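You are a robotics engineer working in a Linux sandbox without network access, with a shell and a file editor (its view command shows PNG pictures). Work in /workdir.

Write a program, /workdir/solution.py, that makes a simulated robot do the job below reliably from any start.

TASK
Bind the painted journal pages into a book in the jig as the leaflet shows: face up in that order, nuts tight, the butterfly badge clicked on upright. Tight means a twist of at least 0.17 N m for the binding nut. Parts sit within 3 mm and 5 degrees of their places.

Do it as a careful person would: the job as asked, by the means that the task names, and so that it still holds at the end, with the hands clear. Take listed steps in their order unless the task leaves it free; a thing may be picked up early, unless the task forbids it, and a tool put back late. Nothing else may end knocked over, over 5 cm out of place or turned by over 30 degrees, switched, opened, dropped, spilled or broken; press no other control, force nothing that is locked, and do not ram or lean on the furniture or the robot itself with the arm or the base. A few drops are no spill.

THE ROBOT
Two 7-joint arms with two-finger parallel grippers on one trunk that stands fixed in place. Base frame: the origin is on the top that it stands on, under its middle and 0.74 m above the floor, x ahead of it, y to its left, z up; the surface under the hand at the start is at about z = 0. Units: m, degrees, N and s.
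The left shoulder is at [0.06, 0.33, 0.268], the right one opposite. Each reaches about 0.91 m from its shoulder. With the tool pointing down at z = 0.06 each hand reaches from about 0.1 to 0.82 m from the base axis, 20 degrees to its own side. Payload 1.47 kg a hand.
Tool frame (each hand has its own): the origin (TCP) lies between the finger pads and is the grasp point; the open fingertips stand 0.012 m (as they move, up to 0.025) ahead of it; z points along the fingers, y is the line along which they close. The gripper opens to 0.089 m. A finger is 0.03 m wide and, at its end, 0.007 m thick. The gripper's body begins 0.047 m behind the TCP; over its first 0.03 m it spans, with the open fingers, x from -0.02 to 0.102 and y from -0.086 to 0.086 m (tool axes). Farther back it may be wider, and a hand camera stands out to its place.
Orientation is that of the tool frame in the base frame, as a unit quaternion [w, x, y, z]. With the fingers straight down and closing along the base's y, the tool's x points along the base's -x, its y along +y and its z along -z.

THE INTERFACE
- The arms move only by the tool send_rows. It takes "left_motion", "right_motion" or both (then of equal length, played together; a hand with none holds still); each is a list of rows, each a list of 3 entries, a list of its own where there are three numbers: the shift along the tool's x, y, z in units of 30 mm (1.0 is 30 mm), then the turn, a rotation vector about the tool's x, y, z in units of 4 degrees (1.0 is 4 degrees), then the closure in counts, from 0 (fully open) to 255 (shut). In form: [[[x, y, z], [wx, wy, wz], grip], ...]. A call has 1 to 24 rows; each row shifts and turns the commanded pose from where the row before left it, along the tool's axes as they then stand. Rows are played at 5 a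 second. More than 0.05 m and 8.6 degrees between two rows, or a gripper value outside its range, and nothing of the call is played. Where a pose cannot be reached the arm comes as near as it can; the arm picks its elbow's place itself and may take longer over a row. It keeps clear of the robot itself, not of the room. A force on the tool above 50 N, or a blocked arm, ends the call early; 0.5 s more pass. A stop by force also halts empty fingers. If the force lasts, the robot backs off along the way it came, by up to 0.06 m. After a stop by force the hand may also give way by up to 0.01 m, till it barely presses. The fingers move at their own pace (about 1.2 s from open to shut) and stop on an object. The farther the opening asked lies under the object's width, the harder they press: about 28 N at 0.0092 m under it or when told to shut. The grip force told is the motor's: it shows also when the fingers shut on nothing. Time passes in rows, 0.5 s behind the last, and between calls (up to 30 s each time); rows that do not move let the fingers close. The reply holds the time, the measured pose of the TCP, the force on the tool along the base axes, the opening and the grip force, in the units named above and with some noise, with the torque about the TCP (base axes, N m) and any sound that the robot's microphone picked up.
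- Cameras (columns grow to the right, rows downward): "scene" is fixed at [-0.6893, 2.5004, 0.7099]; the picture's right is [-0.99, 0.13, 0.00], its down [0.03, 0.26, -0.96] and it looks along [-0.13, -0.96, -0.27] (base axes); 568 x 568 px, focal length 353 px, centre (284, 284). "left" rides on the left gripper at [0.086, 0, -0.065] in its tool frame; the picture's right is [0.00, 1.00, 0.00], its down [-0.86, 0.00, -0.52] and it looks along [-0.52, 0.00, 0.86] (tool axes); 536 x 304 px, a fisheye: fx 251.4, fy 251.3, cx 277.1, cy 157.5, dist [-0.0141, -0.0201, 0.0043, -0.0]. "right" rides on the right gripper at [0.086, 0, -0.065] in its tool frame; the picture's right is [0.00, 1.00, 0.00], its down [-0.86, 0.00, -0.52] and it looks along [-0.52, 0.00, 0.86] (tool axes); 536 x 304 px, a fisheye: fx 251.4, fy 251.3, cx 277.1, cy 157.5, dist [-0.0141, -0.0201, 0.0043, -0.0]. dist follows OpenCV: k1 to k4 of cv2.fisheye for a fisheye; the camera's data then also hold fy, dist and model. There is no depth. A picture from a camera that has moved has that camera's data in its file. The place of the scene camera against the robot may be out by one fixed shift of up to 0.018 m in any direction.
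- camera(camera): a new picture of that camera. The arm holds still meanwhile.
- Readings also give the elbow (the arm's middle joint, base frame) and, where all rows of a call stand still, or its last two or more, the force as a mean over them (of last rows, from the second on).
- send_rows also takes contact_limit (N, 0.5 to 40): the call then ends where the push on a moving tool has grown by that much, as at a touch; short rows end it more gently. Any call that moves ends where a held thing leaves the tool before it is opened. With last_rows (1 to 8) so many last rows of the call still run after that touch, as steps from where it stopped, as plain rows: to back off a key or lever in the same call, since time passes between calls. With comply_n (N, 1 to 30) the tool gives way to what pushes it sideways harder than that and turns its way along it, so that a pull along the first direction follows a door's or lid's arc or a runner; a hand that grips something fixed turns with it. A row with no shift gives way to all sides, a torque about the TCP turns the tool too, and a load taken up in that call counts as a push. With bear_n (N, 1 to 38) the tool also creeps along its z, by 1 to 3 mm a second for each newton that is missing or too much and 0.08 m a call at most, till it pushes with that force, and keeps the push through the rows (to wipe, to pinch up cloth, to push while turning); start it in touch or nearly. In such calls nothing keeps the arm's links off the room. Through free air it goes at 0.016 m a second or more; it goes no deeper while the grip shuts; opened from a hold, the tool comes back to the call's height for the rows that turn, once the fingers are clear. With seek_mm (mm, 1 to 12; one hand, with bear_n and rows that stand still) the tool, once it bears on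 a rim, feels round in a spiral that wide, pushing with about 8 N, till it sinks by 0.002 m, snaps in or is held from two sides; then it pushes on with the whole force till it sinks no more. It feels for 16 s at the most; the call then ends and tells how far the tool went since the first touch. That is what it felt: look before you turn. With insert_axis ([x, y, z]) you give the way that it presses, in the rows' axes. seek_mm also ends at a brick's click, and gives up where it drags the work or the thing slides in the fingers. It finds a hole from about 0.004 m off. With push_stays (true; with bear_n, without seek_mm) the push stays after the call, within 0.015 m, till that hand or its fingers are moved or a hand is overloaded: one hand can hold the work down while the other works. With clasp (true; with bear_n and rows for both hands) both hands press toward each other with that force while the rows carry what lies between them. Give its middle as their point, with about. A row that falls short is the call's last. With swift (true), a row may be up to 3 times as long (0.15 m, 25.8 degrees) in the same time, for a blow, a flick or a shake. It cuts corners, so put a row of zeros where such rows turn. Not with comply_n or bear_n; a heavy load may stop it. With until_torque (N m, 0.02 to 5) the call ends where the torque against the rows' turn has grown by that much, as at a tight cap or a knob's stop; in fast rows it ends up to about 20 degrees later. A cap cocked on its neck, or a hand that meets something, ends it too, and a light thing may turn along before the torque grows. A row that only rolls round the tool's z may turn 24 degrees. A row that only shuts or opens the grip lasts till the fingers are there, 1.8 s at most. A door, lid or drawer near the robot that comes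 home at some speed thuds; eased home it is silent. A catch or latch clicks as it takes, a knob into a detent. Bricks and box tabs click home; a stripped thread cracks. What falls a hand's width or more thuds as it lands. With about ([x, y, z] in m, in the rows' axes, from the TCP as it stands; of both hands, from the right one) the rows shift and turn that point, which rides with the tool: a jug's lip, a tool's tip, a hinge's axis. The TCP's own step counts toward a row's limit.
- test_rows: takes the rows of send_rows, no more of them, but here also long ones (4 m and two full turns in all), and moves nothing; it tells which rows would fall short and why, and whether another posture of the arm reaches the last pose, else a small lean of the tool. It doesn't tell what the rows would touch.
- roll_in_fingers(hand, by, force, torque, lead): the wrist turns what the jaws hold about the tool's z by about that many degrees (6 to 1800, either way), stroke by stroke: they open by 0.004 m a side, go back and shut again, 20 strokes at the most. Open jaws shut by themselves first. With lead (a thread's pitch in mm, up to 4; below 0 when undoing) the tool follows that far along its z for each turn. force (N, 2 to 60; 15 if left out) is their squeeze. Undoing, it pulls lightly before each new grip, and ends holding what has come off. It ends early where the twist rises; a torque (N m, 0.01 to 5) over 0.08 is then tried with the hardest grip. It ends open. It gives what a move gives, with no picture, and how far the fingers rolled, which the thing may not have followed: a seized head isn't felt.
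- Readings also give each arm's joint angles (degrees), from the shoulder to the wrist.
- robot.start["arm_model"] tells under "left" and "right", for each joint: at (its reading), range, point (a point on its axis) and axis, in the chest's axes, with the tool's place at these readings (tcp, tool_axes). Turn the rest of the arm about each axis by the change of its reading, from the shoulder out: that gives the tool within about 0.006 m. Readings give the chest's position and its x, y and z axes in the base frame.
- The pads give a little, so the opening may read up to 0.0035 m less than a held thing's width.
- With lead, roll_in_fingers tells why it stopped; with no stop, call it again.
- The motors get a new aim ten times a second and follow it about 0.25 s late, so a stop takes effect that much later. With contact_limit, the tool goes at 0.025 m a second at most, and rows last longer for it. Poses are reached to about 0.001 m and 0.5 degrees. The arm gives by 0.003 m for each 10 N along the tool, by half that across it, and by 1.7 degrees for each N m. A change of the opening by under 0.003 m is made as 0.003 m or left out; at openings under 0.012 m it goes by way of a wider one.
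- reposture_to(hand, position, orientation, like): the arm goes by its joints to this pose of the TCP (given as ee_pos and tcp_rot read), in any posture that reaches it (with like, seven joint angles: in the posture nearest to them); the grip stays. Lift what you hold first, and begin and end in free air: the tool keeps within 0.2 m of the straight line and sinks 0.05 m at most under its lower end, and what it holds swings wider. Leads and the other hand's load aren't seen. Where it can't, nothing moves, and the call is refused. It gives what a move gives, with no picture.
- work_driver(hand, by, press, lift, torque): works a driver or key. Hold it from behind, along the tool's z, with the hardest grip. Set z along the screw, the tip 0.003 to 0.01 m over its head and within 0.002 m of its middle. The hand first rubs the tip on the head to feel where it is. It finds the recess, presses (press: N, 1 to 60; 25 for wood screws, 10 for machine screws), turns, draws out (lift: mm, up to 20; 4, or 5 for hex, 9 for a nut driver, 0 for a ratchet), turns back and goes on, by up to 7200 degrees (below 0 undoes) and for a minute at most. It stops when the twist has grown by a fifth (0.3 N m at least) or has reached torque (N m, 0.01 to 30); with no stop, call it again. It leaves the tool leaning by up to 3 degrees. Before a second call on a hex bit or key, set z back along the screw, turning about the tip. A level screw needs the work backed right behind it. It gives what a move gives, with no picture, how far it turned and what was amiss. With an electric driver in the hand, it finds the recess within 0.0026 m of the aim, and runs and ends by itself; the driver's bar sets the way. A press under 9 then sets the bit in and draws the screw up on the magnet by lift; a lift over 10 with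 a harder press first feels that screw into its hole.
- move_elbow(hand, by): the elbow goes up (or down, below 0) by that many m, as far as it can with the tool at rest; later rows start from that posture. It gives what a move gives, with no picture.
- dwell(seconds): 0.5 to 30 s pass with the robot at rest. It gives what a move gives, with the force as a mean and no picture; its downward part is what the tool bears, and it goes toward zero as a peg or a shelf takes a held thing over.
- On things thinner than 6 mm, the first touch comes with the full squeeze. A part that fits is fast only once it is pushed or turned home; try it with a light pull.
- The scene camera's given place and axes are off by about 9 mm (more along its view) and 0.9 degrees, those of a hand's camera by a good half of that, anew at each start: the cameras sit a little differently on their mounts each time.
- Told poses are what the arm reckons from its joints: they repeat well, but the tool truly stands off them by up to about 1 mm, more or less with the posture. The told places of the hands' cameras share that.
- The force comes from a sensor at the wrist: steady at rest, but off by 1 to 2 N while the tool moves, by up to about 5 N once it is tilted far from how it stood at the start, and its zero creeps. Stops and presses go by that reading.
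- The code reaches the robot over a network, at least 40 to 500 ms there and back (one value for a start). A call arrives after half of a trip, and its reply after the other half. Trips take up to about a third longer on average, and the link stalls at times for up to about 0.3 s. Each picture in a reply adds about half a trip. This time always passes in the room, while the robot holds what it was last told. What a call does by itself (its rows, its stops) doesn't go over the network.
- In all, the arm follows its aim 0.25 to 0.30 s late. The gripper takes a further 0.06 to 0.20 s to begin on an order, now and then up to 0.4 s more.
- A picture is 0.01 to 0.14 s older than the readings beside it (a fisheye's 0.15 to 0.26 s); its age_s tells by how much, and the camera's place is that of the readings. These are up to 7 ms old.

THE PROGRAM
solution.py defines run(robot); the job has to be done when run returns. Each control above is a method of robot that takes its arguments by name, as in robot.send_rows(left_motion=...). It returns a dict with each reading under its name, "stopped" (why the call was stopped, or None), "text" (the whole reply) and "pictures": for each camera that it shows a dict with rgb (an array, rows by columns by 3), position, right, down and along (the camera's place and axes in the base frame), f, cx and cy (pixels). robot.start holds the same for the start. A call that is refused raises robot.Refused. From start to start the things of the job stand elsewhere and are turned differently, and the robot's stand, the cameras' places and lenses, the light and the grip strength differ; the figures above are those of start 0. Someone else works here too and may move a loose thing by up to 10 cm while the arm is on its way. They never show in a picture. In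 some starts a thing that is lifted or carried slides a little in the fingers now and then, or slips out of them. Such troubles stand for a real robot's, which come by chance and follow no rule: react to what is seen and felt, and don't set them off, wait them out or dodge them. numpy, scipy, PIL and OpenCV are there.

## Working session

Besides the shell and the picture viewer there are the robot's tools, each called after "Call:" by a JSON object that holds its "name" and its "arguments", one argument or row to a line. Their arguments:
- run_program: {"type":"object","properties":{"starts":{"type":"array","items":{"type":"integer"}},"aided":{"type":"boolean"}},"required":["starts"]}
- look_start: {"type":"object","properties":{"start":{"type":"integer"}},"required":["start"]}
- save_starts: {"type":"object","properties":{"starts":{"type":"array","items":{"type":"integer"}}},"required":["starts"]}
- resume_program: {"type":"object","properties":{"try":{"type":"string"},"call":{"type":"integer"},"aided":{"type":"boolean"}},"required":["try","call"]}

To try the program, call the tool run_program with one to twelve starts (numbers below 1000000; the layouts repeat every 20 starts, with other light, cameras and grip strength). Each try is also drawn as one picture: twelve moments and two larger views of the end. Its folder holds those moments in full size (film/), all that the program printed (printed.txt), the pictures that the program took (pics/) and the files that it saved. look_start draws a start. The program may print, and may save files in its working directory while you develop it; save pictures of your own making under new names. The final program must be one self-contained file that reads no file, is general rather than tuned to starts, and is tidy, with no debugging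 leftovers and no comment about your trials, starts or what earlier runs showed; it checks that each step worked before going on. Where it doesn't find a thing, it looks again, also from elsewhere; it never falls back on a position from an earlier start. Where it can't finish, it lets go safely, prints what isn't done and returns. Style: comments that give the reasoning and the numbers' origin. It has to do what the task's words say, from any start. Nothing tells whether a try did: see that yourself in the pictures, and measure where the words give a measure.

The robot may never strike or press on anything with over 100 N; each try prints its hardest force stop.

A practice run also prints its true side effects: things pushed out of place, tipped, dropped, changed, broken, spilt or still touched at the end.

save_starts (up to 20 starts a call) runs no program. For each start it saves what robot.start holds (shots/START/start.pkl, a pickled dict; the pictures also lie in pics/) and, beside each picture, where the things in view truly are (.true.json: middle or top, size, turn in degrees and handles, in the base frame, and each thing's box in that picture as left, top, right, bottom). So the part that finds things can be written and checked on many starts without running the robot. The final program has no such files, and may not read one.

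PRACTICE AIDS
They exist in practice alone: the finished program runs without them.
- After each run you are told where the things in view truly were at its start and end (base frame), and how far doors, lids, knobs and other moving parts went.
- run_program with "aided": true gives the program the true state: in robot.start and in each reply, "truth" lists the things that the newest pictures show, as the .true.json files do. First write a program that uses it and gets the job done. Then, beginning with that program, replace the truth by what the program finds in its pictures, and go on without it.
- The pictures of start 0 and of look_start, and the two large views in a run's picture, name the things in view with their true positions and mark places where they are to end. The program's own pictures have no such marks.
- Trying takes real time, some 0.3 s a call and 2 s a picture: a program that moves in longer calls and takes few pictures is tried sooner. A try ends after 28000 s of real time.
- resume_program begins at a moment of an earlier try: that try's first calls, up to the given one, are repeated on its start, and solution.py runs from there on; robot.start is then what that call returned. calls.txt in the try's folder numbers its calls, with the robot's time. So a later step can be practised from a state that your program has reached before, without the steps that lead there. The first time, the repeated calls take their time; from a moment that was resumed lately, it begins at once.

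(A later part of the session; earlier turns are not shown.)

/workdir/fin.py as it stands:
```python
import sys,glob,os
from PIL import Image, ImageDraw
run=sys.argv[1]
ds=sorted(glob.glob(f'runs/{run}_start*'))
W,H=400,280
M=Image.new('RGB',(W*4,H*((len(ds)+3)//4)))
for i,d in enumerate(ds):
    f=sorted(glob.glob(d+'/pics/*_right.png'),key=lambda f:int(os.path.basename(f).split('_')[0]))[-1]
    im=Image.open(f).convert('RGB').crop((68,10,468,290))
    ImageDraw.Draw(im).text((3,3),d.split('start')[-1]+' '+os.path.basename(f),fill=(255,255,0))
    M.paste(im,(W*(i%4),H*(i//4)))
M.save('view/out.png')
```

Call:
{"name": "run_program", "arguments": {
  "starts": [1012,1013,1014,1015,1016,1017,1018,1019,1020,1021,1022,1023],
  "aided": false
}}

```text
start 1012: the program ran to its end; ended at 1036 s after 552 calls; force stops 0; side effects: none; picture: runs/046_start1012/film.png
truly, at the start (base frame, m): red painted page middle [0.253, -0.355, 0.03], turned -86.0 degrees; yellow butterfly page middle [0.409, 0.315, 0.03], turned -93.0 degrees; teal painted page middle [0.253, 0.315, 0.03], turned -88.0 degrees; white intention page middle [0.409, 0.16, 0.03], turned -95.0 degrees; front cover middle [0.409, -0.355, 0.033], turned -87.0 degrees; spine strip middle [0.266, -0.19, 0.022], turned -90.0 degrees; binding nut middle [0.215, 0.154, 0.015], turned -41.0 degrees; binding nut middle [0.105, 0.234, 0.006], turned 154.0 degrees; butterfly badge middle [0.436, -0.169, 0.015], turned 162.0 degrees; back cover middle [0.286, -0.02, 0.044], turned -90.0 degrees; binding leaflet middle [0.598, -0.02, 0.133], turned -90.0 degrees; binding board middle [0.331, -0.02, 0.018], turned -90.0 degrees
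truly, at the end (base frame, m): red painted page middle [0.287, -0.019, 0.033], turned -90.0 degrees; yellow butterfly page middle [0.286, -0.019, 0.036], turned -90.0 degrees; front cover middle [0.286, -0.019, 0.045], turned -90.0 degrees; spine strip middle [0.287, 0.034, 0.047], turned -90.0 degrees; binding nut middle [0.323, 0.033, 0.055], turned -60.0 degrees; binding nut middle [0.251, 0.033, 0.055], turned 134.0 degrees; butterfly badge middle [0.301, -0.029, 0.05], turned -90.0 degrees; yellow brush cloth middle [0.311, 0.527, 0.021], its own corners [[0.232, 0.443, 0.004], [0.315, 0.508, 0.001], [0.359, 0.613, 0.001], [0.201, 0.515, 0.001]], 23% lying open; small blue canvas middle [0.591, -0.53, 0.009], turned -86.0 degrees; small green canvas middle [0.591, 0.47, 0.009], turned -176.0 degrees
done: find the jig and the parts
done: lay the red page on the posts
done: lay the yellow page on the posts
done: lay the teal page on the posts
done: lay the white page on the posts
done: lay the front cover on the posts
done: lay the spine strip on the posts
done: tighten the far nut
done: tighten the near nut
done: click the badge on

start 1013: the program ran to its end; ended at 1267 s after 667 calls; force stops 0; side effects: none; picture: runs/046_start1013/film.png
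truly, at the start (base frame, m): red painted page middle [0.253, -0.405, 0.03], turned -86.0 degrees; yellow butterfly page middle [0.409, 0.265, 0.03], turned -93.0 degrees; teal painted page middle [0.253, 0.265, 0.03], turned -88.0 degrees; white intention page middle [0.409, 0.11, 0.03], turned -95.0 degrees; front cover middle [0.409, -0.405, 0.033], turned -87.0 degrees; spine strip middle [0.266, -0.24, 0.022], turned -90.0 degrees; binding nut middle [0.212, 0.149, 0.015], turned -73.0 degrees; binding nut middle [0.282, 0.156, 0.015], turned -111.0 degrees; butterfly badge middle [0.44, -0.017, 0.015], turned 101.0 degrees; back cover middle [0.286, -0.07, 0.044], turned -90.0 degrees; binding board middle [0.331, -0.07, 0.018], turned -90.0 degrees; binding leaflet middle [0.598, -0.07, 0.133], turned -90.0 degrees
truly, at the end (base frame, m): front cover middle [0.286, -0.069, 0.045], turned -90.0 degrees; spine strip middle [0.287, -0.017, 0.047], turned -90.0 degrees; binding nut middle [0.251, -0.017, 0.055], turned -94.0 degrees; binding nut middle [0.323, -0.017, 0.055], turned -124.0 degrees; butterfly badge middle [0.301, -0.079, 0.05], turned -88.0 degrees; yellow brush cloth middle [0.311, 0.477, 0.021], its own corners [[0.232, 0.393, 0.004], [0.315, 0.458, 0.001], [0.359, 0.563, 0.001], [0.201, 0.465, 0.001]], 23% lying open; small blue canvas middle [0.591, -0.58, 0.009], turned -86.0 degrees
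done: find the jig and the parts
done: lay the red page on the posts
done: lay the yellow page on the posts
done: lay the teal page on the posts
done: lay the white page on the posts
done: lay the front cover on the posts
done: lay the spine strip on the posts
  the right hand does not hold the nut
done: tighten the far nut
  the jaws did not shut on the nut as it was seen
done: tighten the near nut
done: click the badge on

start 1014: the program ran to its end; ended at 1109 s after 571 calls; force stops 0; side effects: none; picture: runs/046_start1014/film.png
truly, at the start (base frame, m): red painted page middle [0.203, -0.405, 0.03], turned -86.0 degrees; yellow butterfly page middle [0.359, 0.265, 0.03], turned -93.0 degrees; teal painted page middle [0.203, 0.265, 0.03], turned -88.0 degrees; white intention page middle [0.359, 0.11, 0.03], turned -95.0 degrees; front cover middle [0.359, -0.405, 0.033], turned -87.0 degrees; spine strip middle [0.216, -0.24, 0.022], turned -90.0 degrees; binding nut middle [0.155, 0.185, 0.015], turned 62.0 degrees; butterfly badge middle [0.337, -0.178, 0.015], turned -92.0 degrees; binding leaflet middle [0.548, -0.07, 0.133], turned -90.0 degrees; binding board middle [0.281, -0.07, 0.018], turned -90.0 degrees; back cover middle [0.236, -0.07, 0.044], turned -90.0 degrees; small blue canvas middle [0.541, -0.58, 0.009], turned -86.0 degrees
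truly, at the end (base frame, m): red painted page middle [0.236, -0.069, 0.033], turned -89.0 degrees; yellow butterfly page middle [0.236, -0.069, 0.036], turned -89.0 degrees; teal painted page middle [0.236, -0.069, 0.038], turned -89.0 degrees; front cover middle [0.236, -0.069, 0.045], turned -89.0 degrees; spine strip middle [0.235, -0.017, 0.047], turned -89.0 degrees; binding nut middle [0.2, -0.017, 0.055], turned -153.0 degrees; binding nut middle [0.272, -0.017, 0.055], turned 45.0 degrees; butterfly badge middle [0.251, -0.079, 0.05], turned -91.0 degrees; yellow brush cloth middle [0.261, 0.477, 0.021], its own corners [[0.182, 0.393, 0.004], [0.266, 0.458, 0.001], [0.309, 0.563, 0.001], [0.151, 0.465, 0.001]], 23% lying open; small blue canvas middle [0.541, -0.58, 0.009], turned -86.0 degrees; small green canvas middle [0.541, 0.42, 0.009], turned -176.0 degrees
done: find the jig and the parts
done: lay the red page on the posts
done: lay the yellow page on the posts
done: lay the teal page on the posts
done: lay the white page on the posts
done: lay the front cover on the posts
done: lay the spine strip on the posts
done: tighten the far nut
done: tighten the near nut
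done: click the badge on

start 1015: the program ran to its end; ended at 1170 s after 619 calls; force stops 0; side effects: none; picture: runs/046_start1015/film.png
truly, at the start (base frame, m): red painted page middle [0.253, -0.255, 0.03], turned -86.0 degrees; yellow butterfly page middle [0.409, 0.415, 0.03], turned -93.0 degrees; teal painted page middle [0.253, 0.415, 0.03], turned -88.0 degrees; white intention page middle [0.409, 0.26, 0.03], turned -95.0 degrees; front cover middle [0.409, -0.255, 0.033], turned -87.0 degrees; spine strip middle [0.266, -0.09, 0.022], turned -90.0 degrees; binding nut middle [0.204, 0.301, 0.015], turned -176.0 degrees; binding nut middle [0.132, -0.017, 0.006], turned -177.0 degrees; butterfly badge middle [0.399, 0.148, 0.015], turned -142.0 degrees; back cover middle [0.286, 0.08, 0.044], turned -90.0 degrees; binding board middle [0.331, 0.08, 0.018], turned -90.0 degrees; binding leaflet middle [0.6, 0.085, 0.133], turned -90.0 degrees
truly, at the end (base frame, m): red painted page middle [0.287, 0.081, 0.033], turned -90.0 degrees; yellow butterfly page middle [0.287, 0.081, 0.036], turned -90.0 degrees; front cover middle [0.287, 0.081, 0.045], turned -90.0 degrees; spine strip middle [0.287, 0.134, 0.047], turned -90.0 degrees; binding nut middle [0.323, 0.133, 0.055], turned -177.0 degrees; binding nut middle [0.251, 0.133, 0.055], turned 168.0 degrees; butterfly badge middle [0.302, 0.071, 0.05], turned -90.0 degrees; yellow brush cloth middle [0.311, 0.627, 0.021], its own corners [[0.232, 0.543, 0.004], [0.316, 0.608, 0.001], [0.359, 0.713, 0.001], [0.201, 0.615, 0.001]], 23% lying open; small green canvas middle [0.591, 0.57, 0.009], turned -176.0 degrees
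done: find the jig and the parts
done: lay the red page on the posts
  the left camera does not make out the yellow page in the hand
done: lay the yellow page on the posts
done: lay the teal page on the posts
done: lay the white page on the posts
done: lay the front cover on the posts
  the right hand did not get where it was sent: stopped in row 2 (right hand): the held thing left the tool; the commanded pose is now the measured one
done: lay the spine strip on the posts
done: tighten the far nut
done: tighten the near nut
done: click the badge on

start 1016: the program ran to its end; ended at 1089 s after 558 calls; force stops 0; side effects: none; picture: runs/046_start1016/film.png
truly, at the start (base frame, m): red painted page middle [0.253, -0.355, 0.03], turned -86.0 degrees; yellow butterfly page middle [0.409, 0.315, 0.03], turned -93.0 degrees; teal painted page middle [0.253, 0.315, 0.03], turned -88.0 degrees; white intention page middle [0.409, 0.16, 0.03], turned -95.0 degrees; front cover middle [0.409, -0.355, 0.033], turned -87.0 degrees; spine strip middle [0.266, -0.19, 0.022], turned -90.0 degrees; binding nut middle [0.183, -0.043, 0.015], turned 58.0 degrees; binding nut middle [0.165, 0.352, 0.01], turned -69.0 degrees; butterfly badge middle [0.43, -0.015, 0.015], turned 98.0 degrees; back cover middle [0.286, -0.02, 0.044], turned -90.0 degrees; binding leaflet middle [0.598, -0.02, 0.133], turned -90.0 degrees; binding board middle [0.331, -0.02, 0.018], turned -90.0 degrees
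truly, at the end (base frame, m): front cover middle [0.287, -0.02, 0.045], turned -90.0 degrees; spine strip middle [0.286, 0.032, 0.047], turned -90.0 degrees; binding nut middle [0.323, 0.033, 0.055], turned 43.0 degrees; binding nut middle [0.251, 0.033, 0.055], turned -144.0 degrees; butterfly badge middle [0.302, -0.03, 0.05], turned -90.0 degrees; yellow brush cloth middle [0.311, 0.527, 0.021], its own corners [[0.232, 0.443, 0.004], [0.315, 0.508, 0.001], [0.359, 0.613, 0.001], [0.201, 0.515, 0.001]], 23% lying open; small blue canvas middle [0.591, -0.53, 0.009], turned -86.0 degrees; small green canvas middle [0.591, 0.47, 0.009], turned -176.0 degrees
done: find the jig and the parts
done: lay the red page on the posts
done: lay the yellow page on the posts
done: lay the teal page on the posts
done: lay the white page on the posts
done: lay the front cover on the posts
done: lay the spine strip on the posts
done: tighten the far nut
done: tighten the near nut
done: click the badge on

start 1017: the program ran to its end; ended at 1015 s after 509 calls; force stops 0; side effects: none; picture: runs/046_start1017/film.png
truly, at the start (base frame, m): red painted page middle [0.253, -0.305, 0.03], turned -86.0 degrees; yellow butterfly page middle [0.409, 0.365, 0.03], turned -93.0 degrees; teal painted page middle [0.253, 0.365, 0.03], turned -88.0 degrees; white intention page middle [0.409, 0.21, 0.03], turned -95.0 degrees; front cover middle [0.409, -0.305, 0.033], turned -87.0 degrees; spine strip middle [0.266, -0.14, 0.022], turned -90.0 degrees; binding nut middle [0.184, 0.098, 0.015], turned 64.0 degrees; binding nut middle [0.289, 0.181, 0.015], turned -15.0 degrees; butterfly badge middle [0.413, 0.011, 0.015], turned 55.0 degrees; back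 cover middle [0.286, 0.03, 0.044], turned -90.0 degrees; binding board middle [0.331, 0.03, 0.018], turned -90.0 degrees; binding leaflet middle [0.598, 0.03, 0.133], turned -90.0 degrees; small blue canvas middle [0.591, -0.48, 0.009], turned -86.0 degrees
truly, at the end (base frame, m): red painted page middle [0.287, 0.031, 0.033], turned -90.0 degrees; yellow butterfly page middle [0.286, 0.031, 0.036], turned -90.0 degrees; teal painted page middle [0.286, 0.031, 0.038], turned -90.0 degrees; front cover middle [0.286, 0.031, 0.045], turned -90.0 degrees; spine strip middle [0.287, 0.084, 0.047], turned -90.0 degrees; binding nut middle [0.251, 0.083, 0.055], turned 43.0 degrees; binding nut middle [0.323, 0.083, 0.055], turned -30.0 degrees; butterfly badge middle [0.301, 0.021, 0.05], turned -91.0 degrees; yellow brush cloth middle [0.311, 0.577, 0.021], its own corners [[0.232, 0.493, 0.004], [0.315, 0.558, 0.001], [0.359, 0.663, 0.001], [0.201, 0.565, 0.001]], 23% lying open; small green canvas middle [0.591, 0.52, 0.009], turned -176.0 degrees; small blue canvas middle [0.591, -0.48, 0.009], turned -86.0 degrees
done: find the jig and the parts
done: lay the red page on the posts
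done: lay the yellow page on the posts
done: lay the teal page on the posts
done: lay the white page on the posts
done: lay the front cover on the posts
done: lay the spine strip on the posts
done: tighten the far nut
done: tighten the near nut
done: click the badge on

start 1018: the program ran to its end; ended at 1377 s after 635 calls; force stops 0; side effects: none; picture: runs/046_start1018/film.png
truly, at the start (base frame, m): red painted page middle [0.203, -0.405, 0.03], turned -86.0 degrees; yellow butterfly page middle [0.359, 0.265, 0.03], turned -93.0 degrees; teal painted page middle [0.203, 0.265, 0.03], turned -88.0 degrees; white intention page middle [0.359, 0.11, 0.03], turned -95.0 degrees; front cover middle [0.359, -0.405, 0.033], turned -87.0 degrees; spine strip middle [0.216, -0.24, 0.022], turned -90.0 degrees; binding nut middle [0.118, -0.01, 0.011], turned -101.0 degrees; binding nut middle [0.176, -0.167, 0.015], turned 167.0 degrees; butterfly badge middle [0.407, -0.212, 0.015], turned -9.0 degrees; binding leaflet middle [0.548, -0.07, 0.133], turned -90.0 degrees; back cover middle [0.236, -0.07, 0.044], turned -90.0 degrees; binding board middle [0.281, -0.07, 0.018], turned -90.0 degrees; small blue canvas middle [0.541, -0.58, 0.009], turned -86.0 degrees
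truly, at the end (base frame, m): front cover middle [0.235, -0.069, 0.045], turned -91.0 degrees; spine strip middle [0.236, -0.017, 0.047], turned -91.0 degrees; binding nut middle [0.2, -0.017, 0.055], turned -124.0 degrees; binding nut middle [0.272, -0.017, 0.055], turned 149.0 degrees; butterfly badge middle [0.25, -0.079, 0.05], turned -91.0 degrees; yellow brush cloth middle [0.261, 0.477, 0.021], its own corners [[0.182, 0.393, 0.004], [0.266, 0.458, 0.001], [0.309, 0.563, 0.001], [0.151, 0.465, 0.001]], 23% lying open; small blue canvas middle [0.541, -0.58, 0.009], turned -86.0 degrees; small green canvas middle [0.541, 0.42, 0.009], turned -176.0 degrees
done: find the jig and the parts
done: lay the red page on the posts
done: lay the yellow page on the posts
done: lay the teal page on the posts
done: lay the white page on the posts
done: lay the front cover on the posts
done: lay the spine strip on the posts
done: tighten the far nut
  the right hand does not hold the nut
done: tighten the near nut
  the right hand did not get where it was sent: stopped in row 7 (right hand): the held thing left the tool; the commanded pose is now the measured one
done: click the badge on

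start 1019: the program ran to its end; ended at 1384 s after 722 calls; force stops 0; side effects: none; picture: runs/046_start1019/film.png
truly, at the start (base frame, m): red painted page middle [0.253, -0.355, 0.03], turned -86.0 degrees; yellow butterfly page middle [0.409, 0.315, 0.03], turned -93.0 degrees; teal painted page middle [0.253, 0.315, 0.03], turned -88.0 degrees; white intention page middle [0.409, 0.16, 0.03], turned -95.0 degrees; front cover middle [0.409, -0.355, 0.033], turned -87.0 degrees; spine strip middle [0.266, -0.19, 0.022], turned -90.0 degrees; binding nut middle [0.107, 0.02, 0.006], turned -160.0 degrees; binding nut middle [0.167, 0.354, 0.011], turned -143.0 degrees; butterfly badge middle [0.462, 0.031, 0.015], turned -9.0 degrees; back cover middle [0.286, -0.02, 0.044], turned -90.0 degrees; binding leaflet middle [0.598, -0.02, 0.133], turned -90.0 degrees; binding board middle [0.331, -0.02, 0.018], turned -90.0 degrees; small blue canvas middle [0.591, -0.53, 0.009], turned -86.0 degrees
truly, at the end (base frame, m): front cover middle [0.287, -0.019, 0.045], turned -90.0 degrees; spine strip middle [0.287, 0.034, 0.047], turned -90.0 degrees; binding nut middle [0.322, 0.033, 0.055], turned -160.0 degrees; binding nut middle [0.25, 0.033, 0.055], turned -156.0 degrees; yellow brush cloth middle [0.311, 0.527, 0.021], its own corners [[0.232, 0.443, 0.004], [0.315, 0.508, 0.001], [0.359, 0.613, 0.001], [0.201, 0.515, 0.001]], 23% lying open; small blue canvas middle [0.591, -0.53, 0.009], turned -86.0 degrees; small green canvas middle [0.591, 0.47, 0.009], turned -176.0 degrees
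done: find the jig and the parts
done: lay the red page on the posts
done: lay the yellow page on the posts
  the left camera does not make out the teal page in the hand
done: lay the teal page on the posts
done: lay the white page on the posts
  the right hand did not get where it was sent: stopped in row 3 (right hand): the held thing left the tool; the commanded pose is now the measured one
done: lay the front cover on the posts
done: lay the spine strip on the posts
  the nut no longer shows where it was
  the right hand did not get where it was sent: stopped in row 1 (right hand): the held thing left the tool; the commanded pose is now the measured one
done: tighten the far nut
done: tighten the near nut
done: click the badge on

start 1020: the program ran to its end; ended at 1004 s after 513 calls; force stops 0; side effects: none; picture: runs/046_start1020/film.png
truly, at the start (base frame, m): red painted page middle [0.253, -0.405, 0.03], turned -86.0 degrees; yellow butterfly page middle [0.409, 0.265, 0.03], turned -93.0 degrees; teal painted page middle [0.253, 0.265, 0.03], turned -88.0 degrees; white intention page middle [0.409, 0.11, 0.03], turned -95.0 degrees; front cover middle [0.409, -0.405, 0.033], turned -87.0 degrees; spine strip middle [0.266, -0.24, 0.022], turned -90.0 degrees; binding nut middle [0.219, 0.174, 0.015], turned -76.0 degrees; binding nut middle [0.273, 0.188, 0.015], turned -111.0 degrees; butterfly badge middle [0.395, 0.022, 0.015], turned -145.0 degrees; back cover middle [0.286, -0.07, 0.044], turned -90.0 degrees; binding leaflet middle [0.598, -0.07, 0.133], turned -90.0 degrees; binding board middle [0.331, -0.07, 0.018], turned -90.0 degrees
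truly, at the end (base frame, m): front cover middle [0.287, -0.069, 0.045], turned -90.0 degrees; spine strip middle [0.287, -0.017, 0.047], turned -90.0 degrees; binding nut middle [0.251, -0.017, 0.055], turned -91.0 degrees; binding nut middle [0.323, -0.017, 0.055], turned -123.0 degrees; butterfly badge middle [0.302, -0.079, 0.05], turned -89.0 degrees; yellow brush cloth middle [0.311, 0.477, 0.021], its own corners [[0.232, 0.393, 0.004], [0.315, 0.458, 0.001], [0.359, 0.563, 0.001], [0.201, 0.465, 0.001]], 23% lying open; small blue canvas middle [0.591, -0.58, 0.009], turned -86.0 degrees
done: find the jig and the parts
done: lay the red page on the posts
done: lay the yellow page on the posts
done: lay the teal page on the posts
done: lay the white page on the posts
done: lay the front cover on the posts
done: lay the spine strip on the posts
done: tighten the far nut
done: tighten the near nut
done: click the badge on

start 1021: the program ran to its end; ended at 1013 s after 567 calls; force stops 0; side effects: none; picture: runs/046_start1021/film.png
truly, at the start (base frame, m): red painted page middle [0.253, -0.255, 0.03], turned -86.0 degrees; yellow butterfly page middle [0.409, 0.415, 0.03], turned -93.0 degrees; teal painted page middle [0.253, 0.415, 0.03], turned -88.0 degrees; white intention page middle [0.409, 0.26, 0.03], turned -95.0 degrees; front cover middle [0.409, -0.255, 0.033], turned -87.0 degrees; spine strip middle [0.266, -0.09, 0.022], turned -90.0 degrees; binding nut middle [0.166, 0.392, 0.01], turned 24.0 degrees; butterfly badge middle [0.437, -0.029, 0.015], turned 5.0 degrees; binding leaflet middle [0.598, 0.08, 0.133], turned -90.0 degrees; back cover middle [0.286, 0.08, 0.044], turned -90.0 degrees; binding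 board middle [0.331, 0.08, 0.018], turned -90.0 degrees; small blue canvas middle [0.591, -0.43, 0.009], turned -86.0 degrees
truly, at the end (base frame, m): red painted page middle [0.286, 0.081, 0.033], turned -90.0 degrees; yellow butterfly page middle [0.286, 0.081, 0.036], turned -90.0 degrees; teal painted page middle [0.286, 0.081, 0.038], turned -90.0 degrees; white intention page middle [0.287, 0.081, 0.041], turned -90.0 degrees; front cover middle [0.286, 0.081, 0.045], turned -90.0 degrees; spine strip middle [0.286, 0.134, 0.047], turned -90.0 degrees; binding nut middle [0.323, 0.133, 0.055], turned 121.0 degrees; binding nut middle [0.251, 0.133, 0.055], turned 2.0 degrees; butterfly badge middle [0.301, 0.071, 0.05], turned -91.0 degrees; yellow brush cloth middle [0.311, 0.627, 0.021], its own corners [[0.232, 0.543, 0.004], [0.315, 0.608, 0.001], [0.359, 0.713, 0.001], [0.201, 0.615, 0.001]], 23% lying open; small green canvas middle [0.591, 0.57, 0.009], turned -176.0 degrees
done: find the jig and the parts
done: lay the red page on the posts
done: lay the yellow page on the posts
done: lay the teal page on the posts
done: lay the white page on the posts
done: lay the front cover on the posts
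done: lay the spine strip on the posts
done: tighten the far nut
done: tighten the near nut
done: click the badge on

start 1022: the program ran to its end; ended at 1083 s after 588 calls; force stops 0; side effects: none; picture: runs/046_start1022/film.png
truly, at the start (base frame, m): red painted page middle [0.253, -0.355, 0.03], turned -86.0 degrees; yellow butterfly page middle [0.409, 0.315, 0.03], turned -93.0 degrees; teal painted page middle [0.253, 0.315, 0.03], turned -88.0 degrees; white intention page middle [0.409, 0.16, 0.03], turned -95.0 degrees; front cover middle [0.409, -0.355, 0.033], turned -87.0 degrees; spine strip middle [0.266, -0.19, 0.022], turned -90.0 degrees; binding nut middle [0.161, 0.112, 0.006], turned 108.0 degrees; binding nut middle [0.277, -0.138, 0.015], turned 68.0 degrees; butterfly badge middle [0.412, -0.127, 0.015], turned 84.0 degrees; back cover middle [0.286, -0.02, 0.044], turned -90.0 degrees; binding leaflet middle [0.598, -0.02, 0.133], turned -90.0 degrees; binding board middle [0.331, -0.02, 0.018], turned -90.0 degrees; small blue canvas middle [0.591, -0.53, 0.009], turned -86.0 degrees
truly, at the end (base frame, m): red painted page middle [0.286, -0.02, 0.033], turned -90.0 degrees; yellow butterfly page middle [0.286, -0.019, 0.036], turned -90.0 degrees; teal painted page middle [0.286, -0.019, 0.038], turned -90.0 degrees; white intention page middle [0.286, -0.019, 0.041], turned -90.0 degrees; front cover middle [0.286, -0.019, 0.045], turned -90.0 degrees; spine strip middle [0.287, 0.033, 0.047], turned -90.0 degrees; binding nut middle [0.251, 0.033, 0.055], turned 88.0 degrees; binding nut middle [0.323, 0.033, 0.055], turned 51.0 degrees; butterfly badge middle [0.301, -0.029, 0.05], turned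 -91.0 degrees; yellow brush cloth middle [0.311, 0.527, 0.021], its own corners [[0.232, 0.443, 0.004], [0.316, 0.508, 0.001], [0.359, 0.613, 0.001], [0.201, 0.515, 0.001]], 23% lying open; small blue canvas middle [0.591, -0.53, 0.009], turned -86.0 degrees; small green canvas middle [0.591, 0.47, 0.009], turned -176.0 degrees
done: find the jig and the parts
done: lay the red page on the posts
done: lay the yellow page on the posts
done: lay the teal page on the posts
done: lay the white page on the posts
done: lay the front cover on the posts
done: lay the spine strip on the posts
done: tighten the far nut
done: tighten the near nut
done: click the badge on

start 1023: the program ran to its end; ended at 1085 s after 637 calls; force stops 0; side effects: none; picture: runs/046_start1023/film.png
truly, at the start (base frame, m): red painted page middle [0.253, -0.255, 0.03], turned -86.0 degrees; yellow butterfly page middle [0.409, 0.415, 0.03], turned -93.0 degrees; teal painted page middle [0.253, 0.415, 0.03], turned -88.0 degrees; white intention page middle [0.409, 0.26, 0.03], turned -95.0 degrees; front cover middle [0.409, -0.255, 0.033], turned -87.0 degrees; spine strip middle [0.266, -0.09, 0.022], turned -90.0 degrees; binding nut middle [0.181, 0.238, 0.015], turned 100.0 degrees; binding nut middle [0.163, 0.426, 0.006], turned -33.0 degrees; butterfly badge middle [0.426, 0.031, 0.015], turned 6.0 degrees; back cover middle [0.286, 0.08, 0.044], turned -90.0 degrees; binding leaflet middle [0.598, 0.08, 0.133], turned -90.0 degrees; binding board middle [0.331, 0.08, 0.018], turned -90.0 degrees; small blue canvas middle [0.591, -0.43, 0.009], turned -86.0 degrees
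truly, at the end (base frame, m): red painted page middle [0.287, 0.08, 0.033], turned -90.0 degrees; yellow butterfly page middle [0.287, 0.08, 0.036], turned -90.0 degrees; teal painted page middle [0.287, 0.08, 0.038], turned -90.0 degrees; front cover middle [0.287, 0.08, 0.045], turned -90.0 degrees; spine strip middle [0.286, 0.133, 0.047], turned -90.0 degrees; binding nut middle [0.323, 0.133, 0.055], turned 86.0 degrees; binding nut middle [0.251, 0.133, 0.055], turned -50.0 degrees; butterfly badge middle [0.302, 0.07, 0.05], turned -89.0 degrees; yellow brush cloth middle [0.311, 0.627, 0.021], its own corners [[0.232, 0.543, 0.004], [0.315, 0.608, 0.001], [0.359, 0.713, 0.001], [0.201, 0.615, 0.001]], 23% lying open; small green canvas middle [0.591, 0.57, 0.009], turned -176.0 degrees
done: find the jig and the parts
done: lay the red page on the posts
  the holes of the yellow page do not come to rest over the posts
done: lay the yellow page on the posts
done: lay the teal page on the posts
done: lay the white page on the posts
done: lay the front cover on the posts
done: lay the spine strip on the posts
done: tighten the far nut
done: tighten the near nut
done: click the badge on
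```

```bash
cd /workdir && python3 fin.py 046; ls runs/046_start1019 runs/046_start1019/film; ls runs/046_start1019/pics | tail -20; tail -45 runs/046_start1019/calls.txt | cut -c1-260
```

```text
runs/046_start1019:
calls.txt
film
film.png
pics
printed.txt
solution.py

runs/046_start1019/film:
00_0s.png
01_40s.png
02_87s.png
03_157s.png
04_222s.png
05_307s.png
06_423s.png
07_584s.png
08_803s.png
09_975s.png
10_1191s.png
11_1384s.png
653_left.json
653_left.png
669_left.json
669_left.png
675_left.json
675_left.png
684_left.json
684_left.png
699_right.json
699_right.png
728_right.json
728_right.png
734_right.json
734_right.png
742_right.json
742_right.png
756_right.json
756_right.png
774_right.json
774_right.png
678 1321.3 s dwell
679 1321.5 s camera
680 1323.4 s send_rows
681 1325.2 s send_rows
682 1326.7 s send_rows
683 1328.5 s send_rows
684 1331.5 s send_rows
685 1332.4 s send_rows
686 1333.6 s dwell
687 1333.8 s camera
688 1335.0 s send_rows
689 1336.0 s send_rows
690 1337.0 s send_rows
691 1337.9 s send_rows
692 1345.5 s send_rows
693 1346.8 s send_rows
694 1348.2 s send_rows
695 1349.5 s send_rows
696 1350.9 s reposture_to
697 1351.1 s test_rows
698 1352.5 s send_rows
699 1354.0 s send_rows
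700 1355.2 s dwell
701 1355.5 s camera
702 1356.9 s send_rows
703 1358.2 s reposture_to
704 1358.4 s test_rows
705 1359.6 s send_rows
706 1361.8 s send_rows
707 1362.7 s send_rows
708 1364.1 s send_rows
709 1366.9 s send_rows
710 1369.6 s send_rows
711 1371.0 s send_rows
712 1372.4 s send_rows
713 1373.8 s reposture_to
714 1374.0 s test_rows
715 1375.4 s send_rows
716 1377.5 s send_rows
717 1378.7 s dwell
718 1378.9 s camera
719 1380.3 s send_rows
720 1383.0 s reposture_to
721 1383.2 s test_rows
722 1384.2 s send_rows
```

View /workdir/runs/046_start1019/film.png

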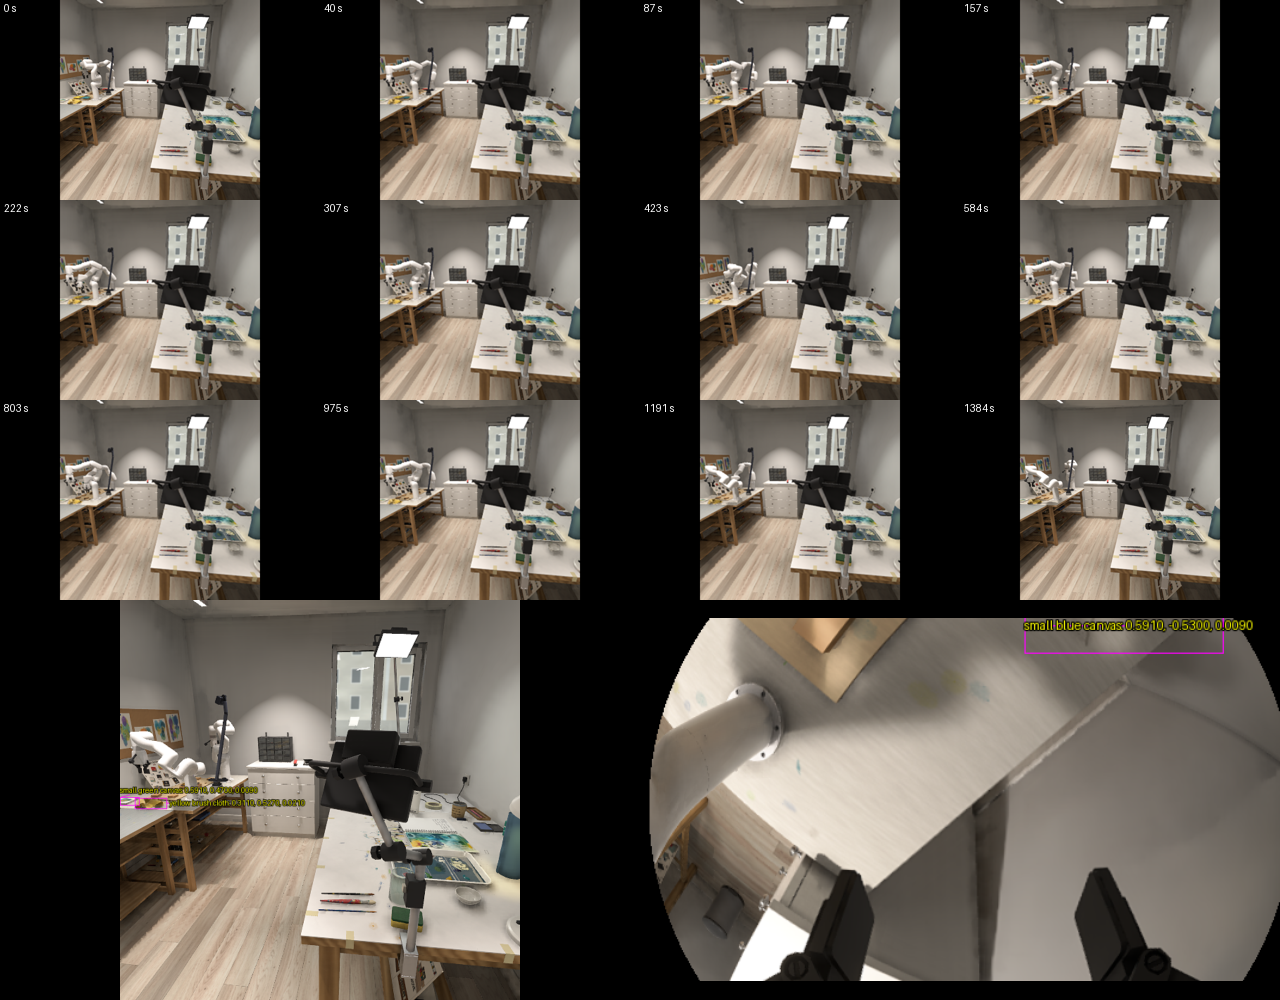

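View /workdir/view/out.png

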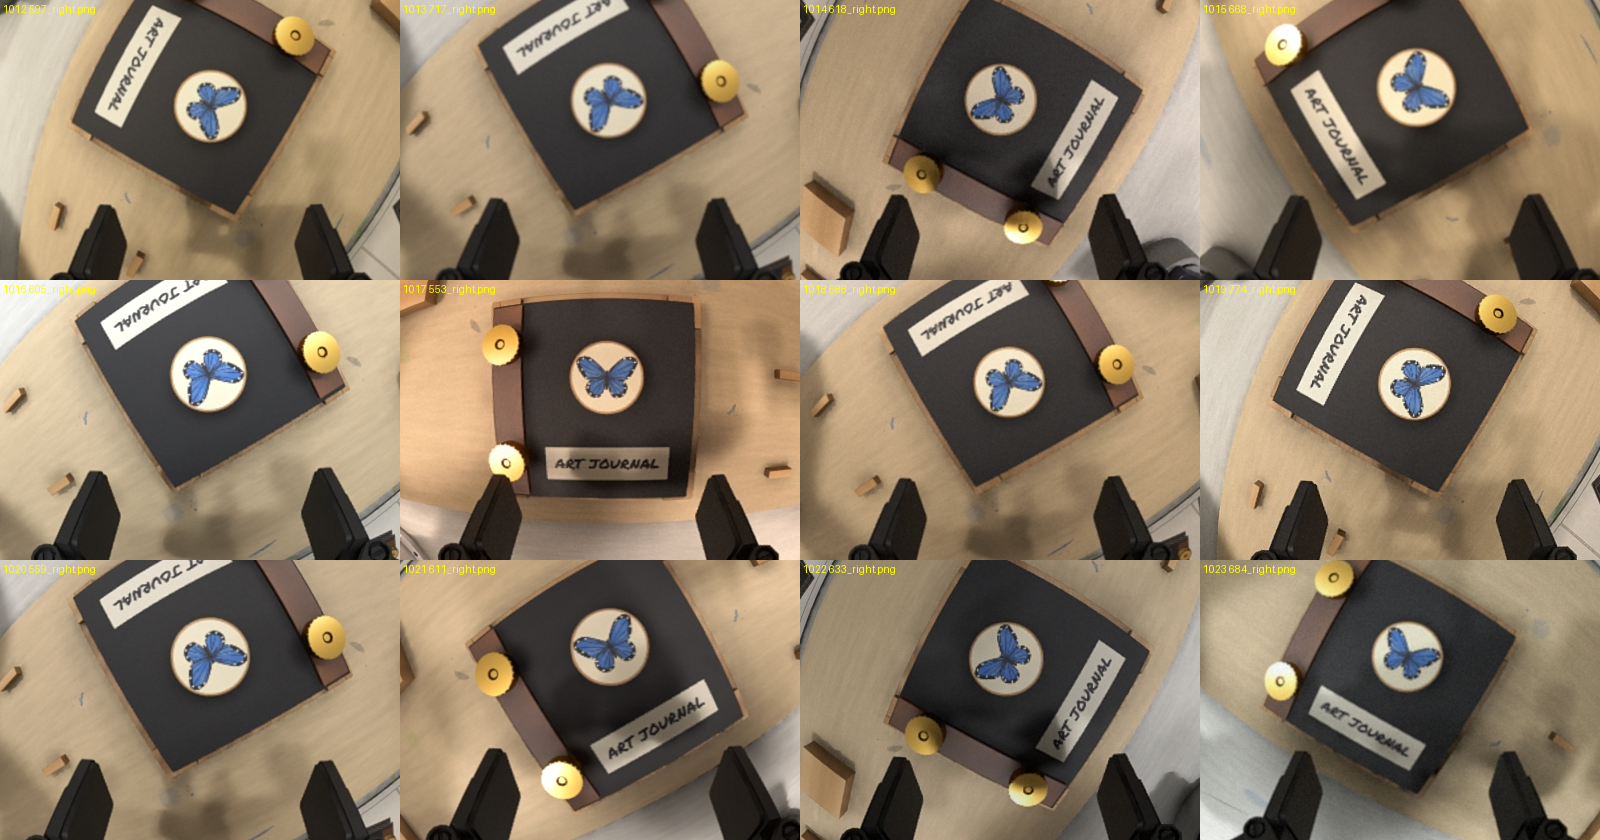

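```bash
cd /workdir && python3 - <<'E'
import cv2,numpy as np
d='runs/046_start1019/pics/'
ims=[cv2.resize(cv2.imread(d+n+'_right.png'),None,fx=1.3,fy=1.3,interpolation=cv2.INTER_CUBIC) for n in ['734','742','756','774']]
cv2.imwrite('view/b1019.png',np.vstack([np.hstack(ims[:2]),np.hstack(ims[2:])]))
E
grep -n "def click_badge\|def badge\|def .*badge" solution.py
```

```text
1045:def find_badges(view, plane, reach):
2135:    def bind_badge(self):
```

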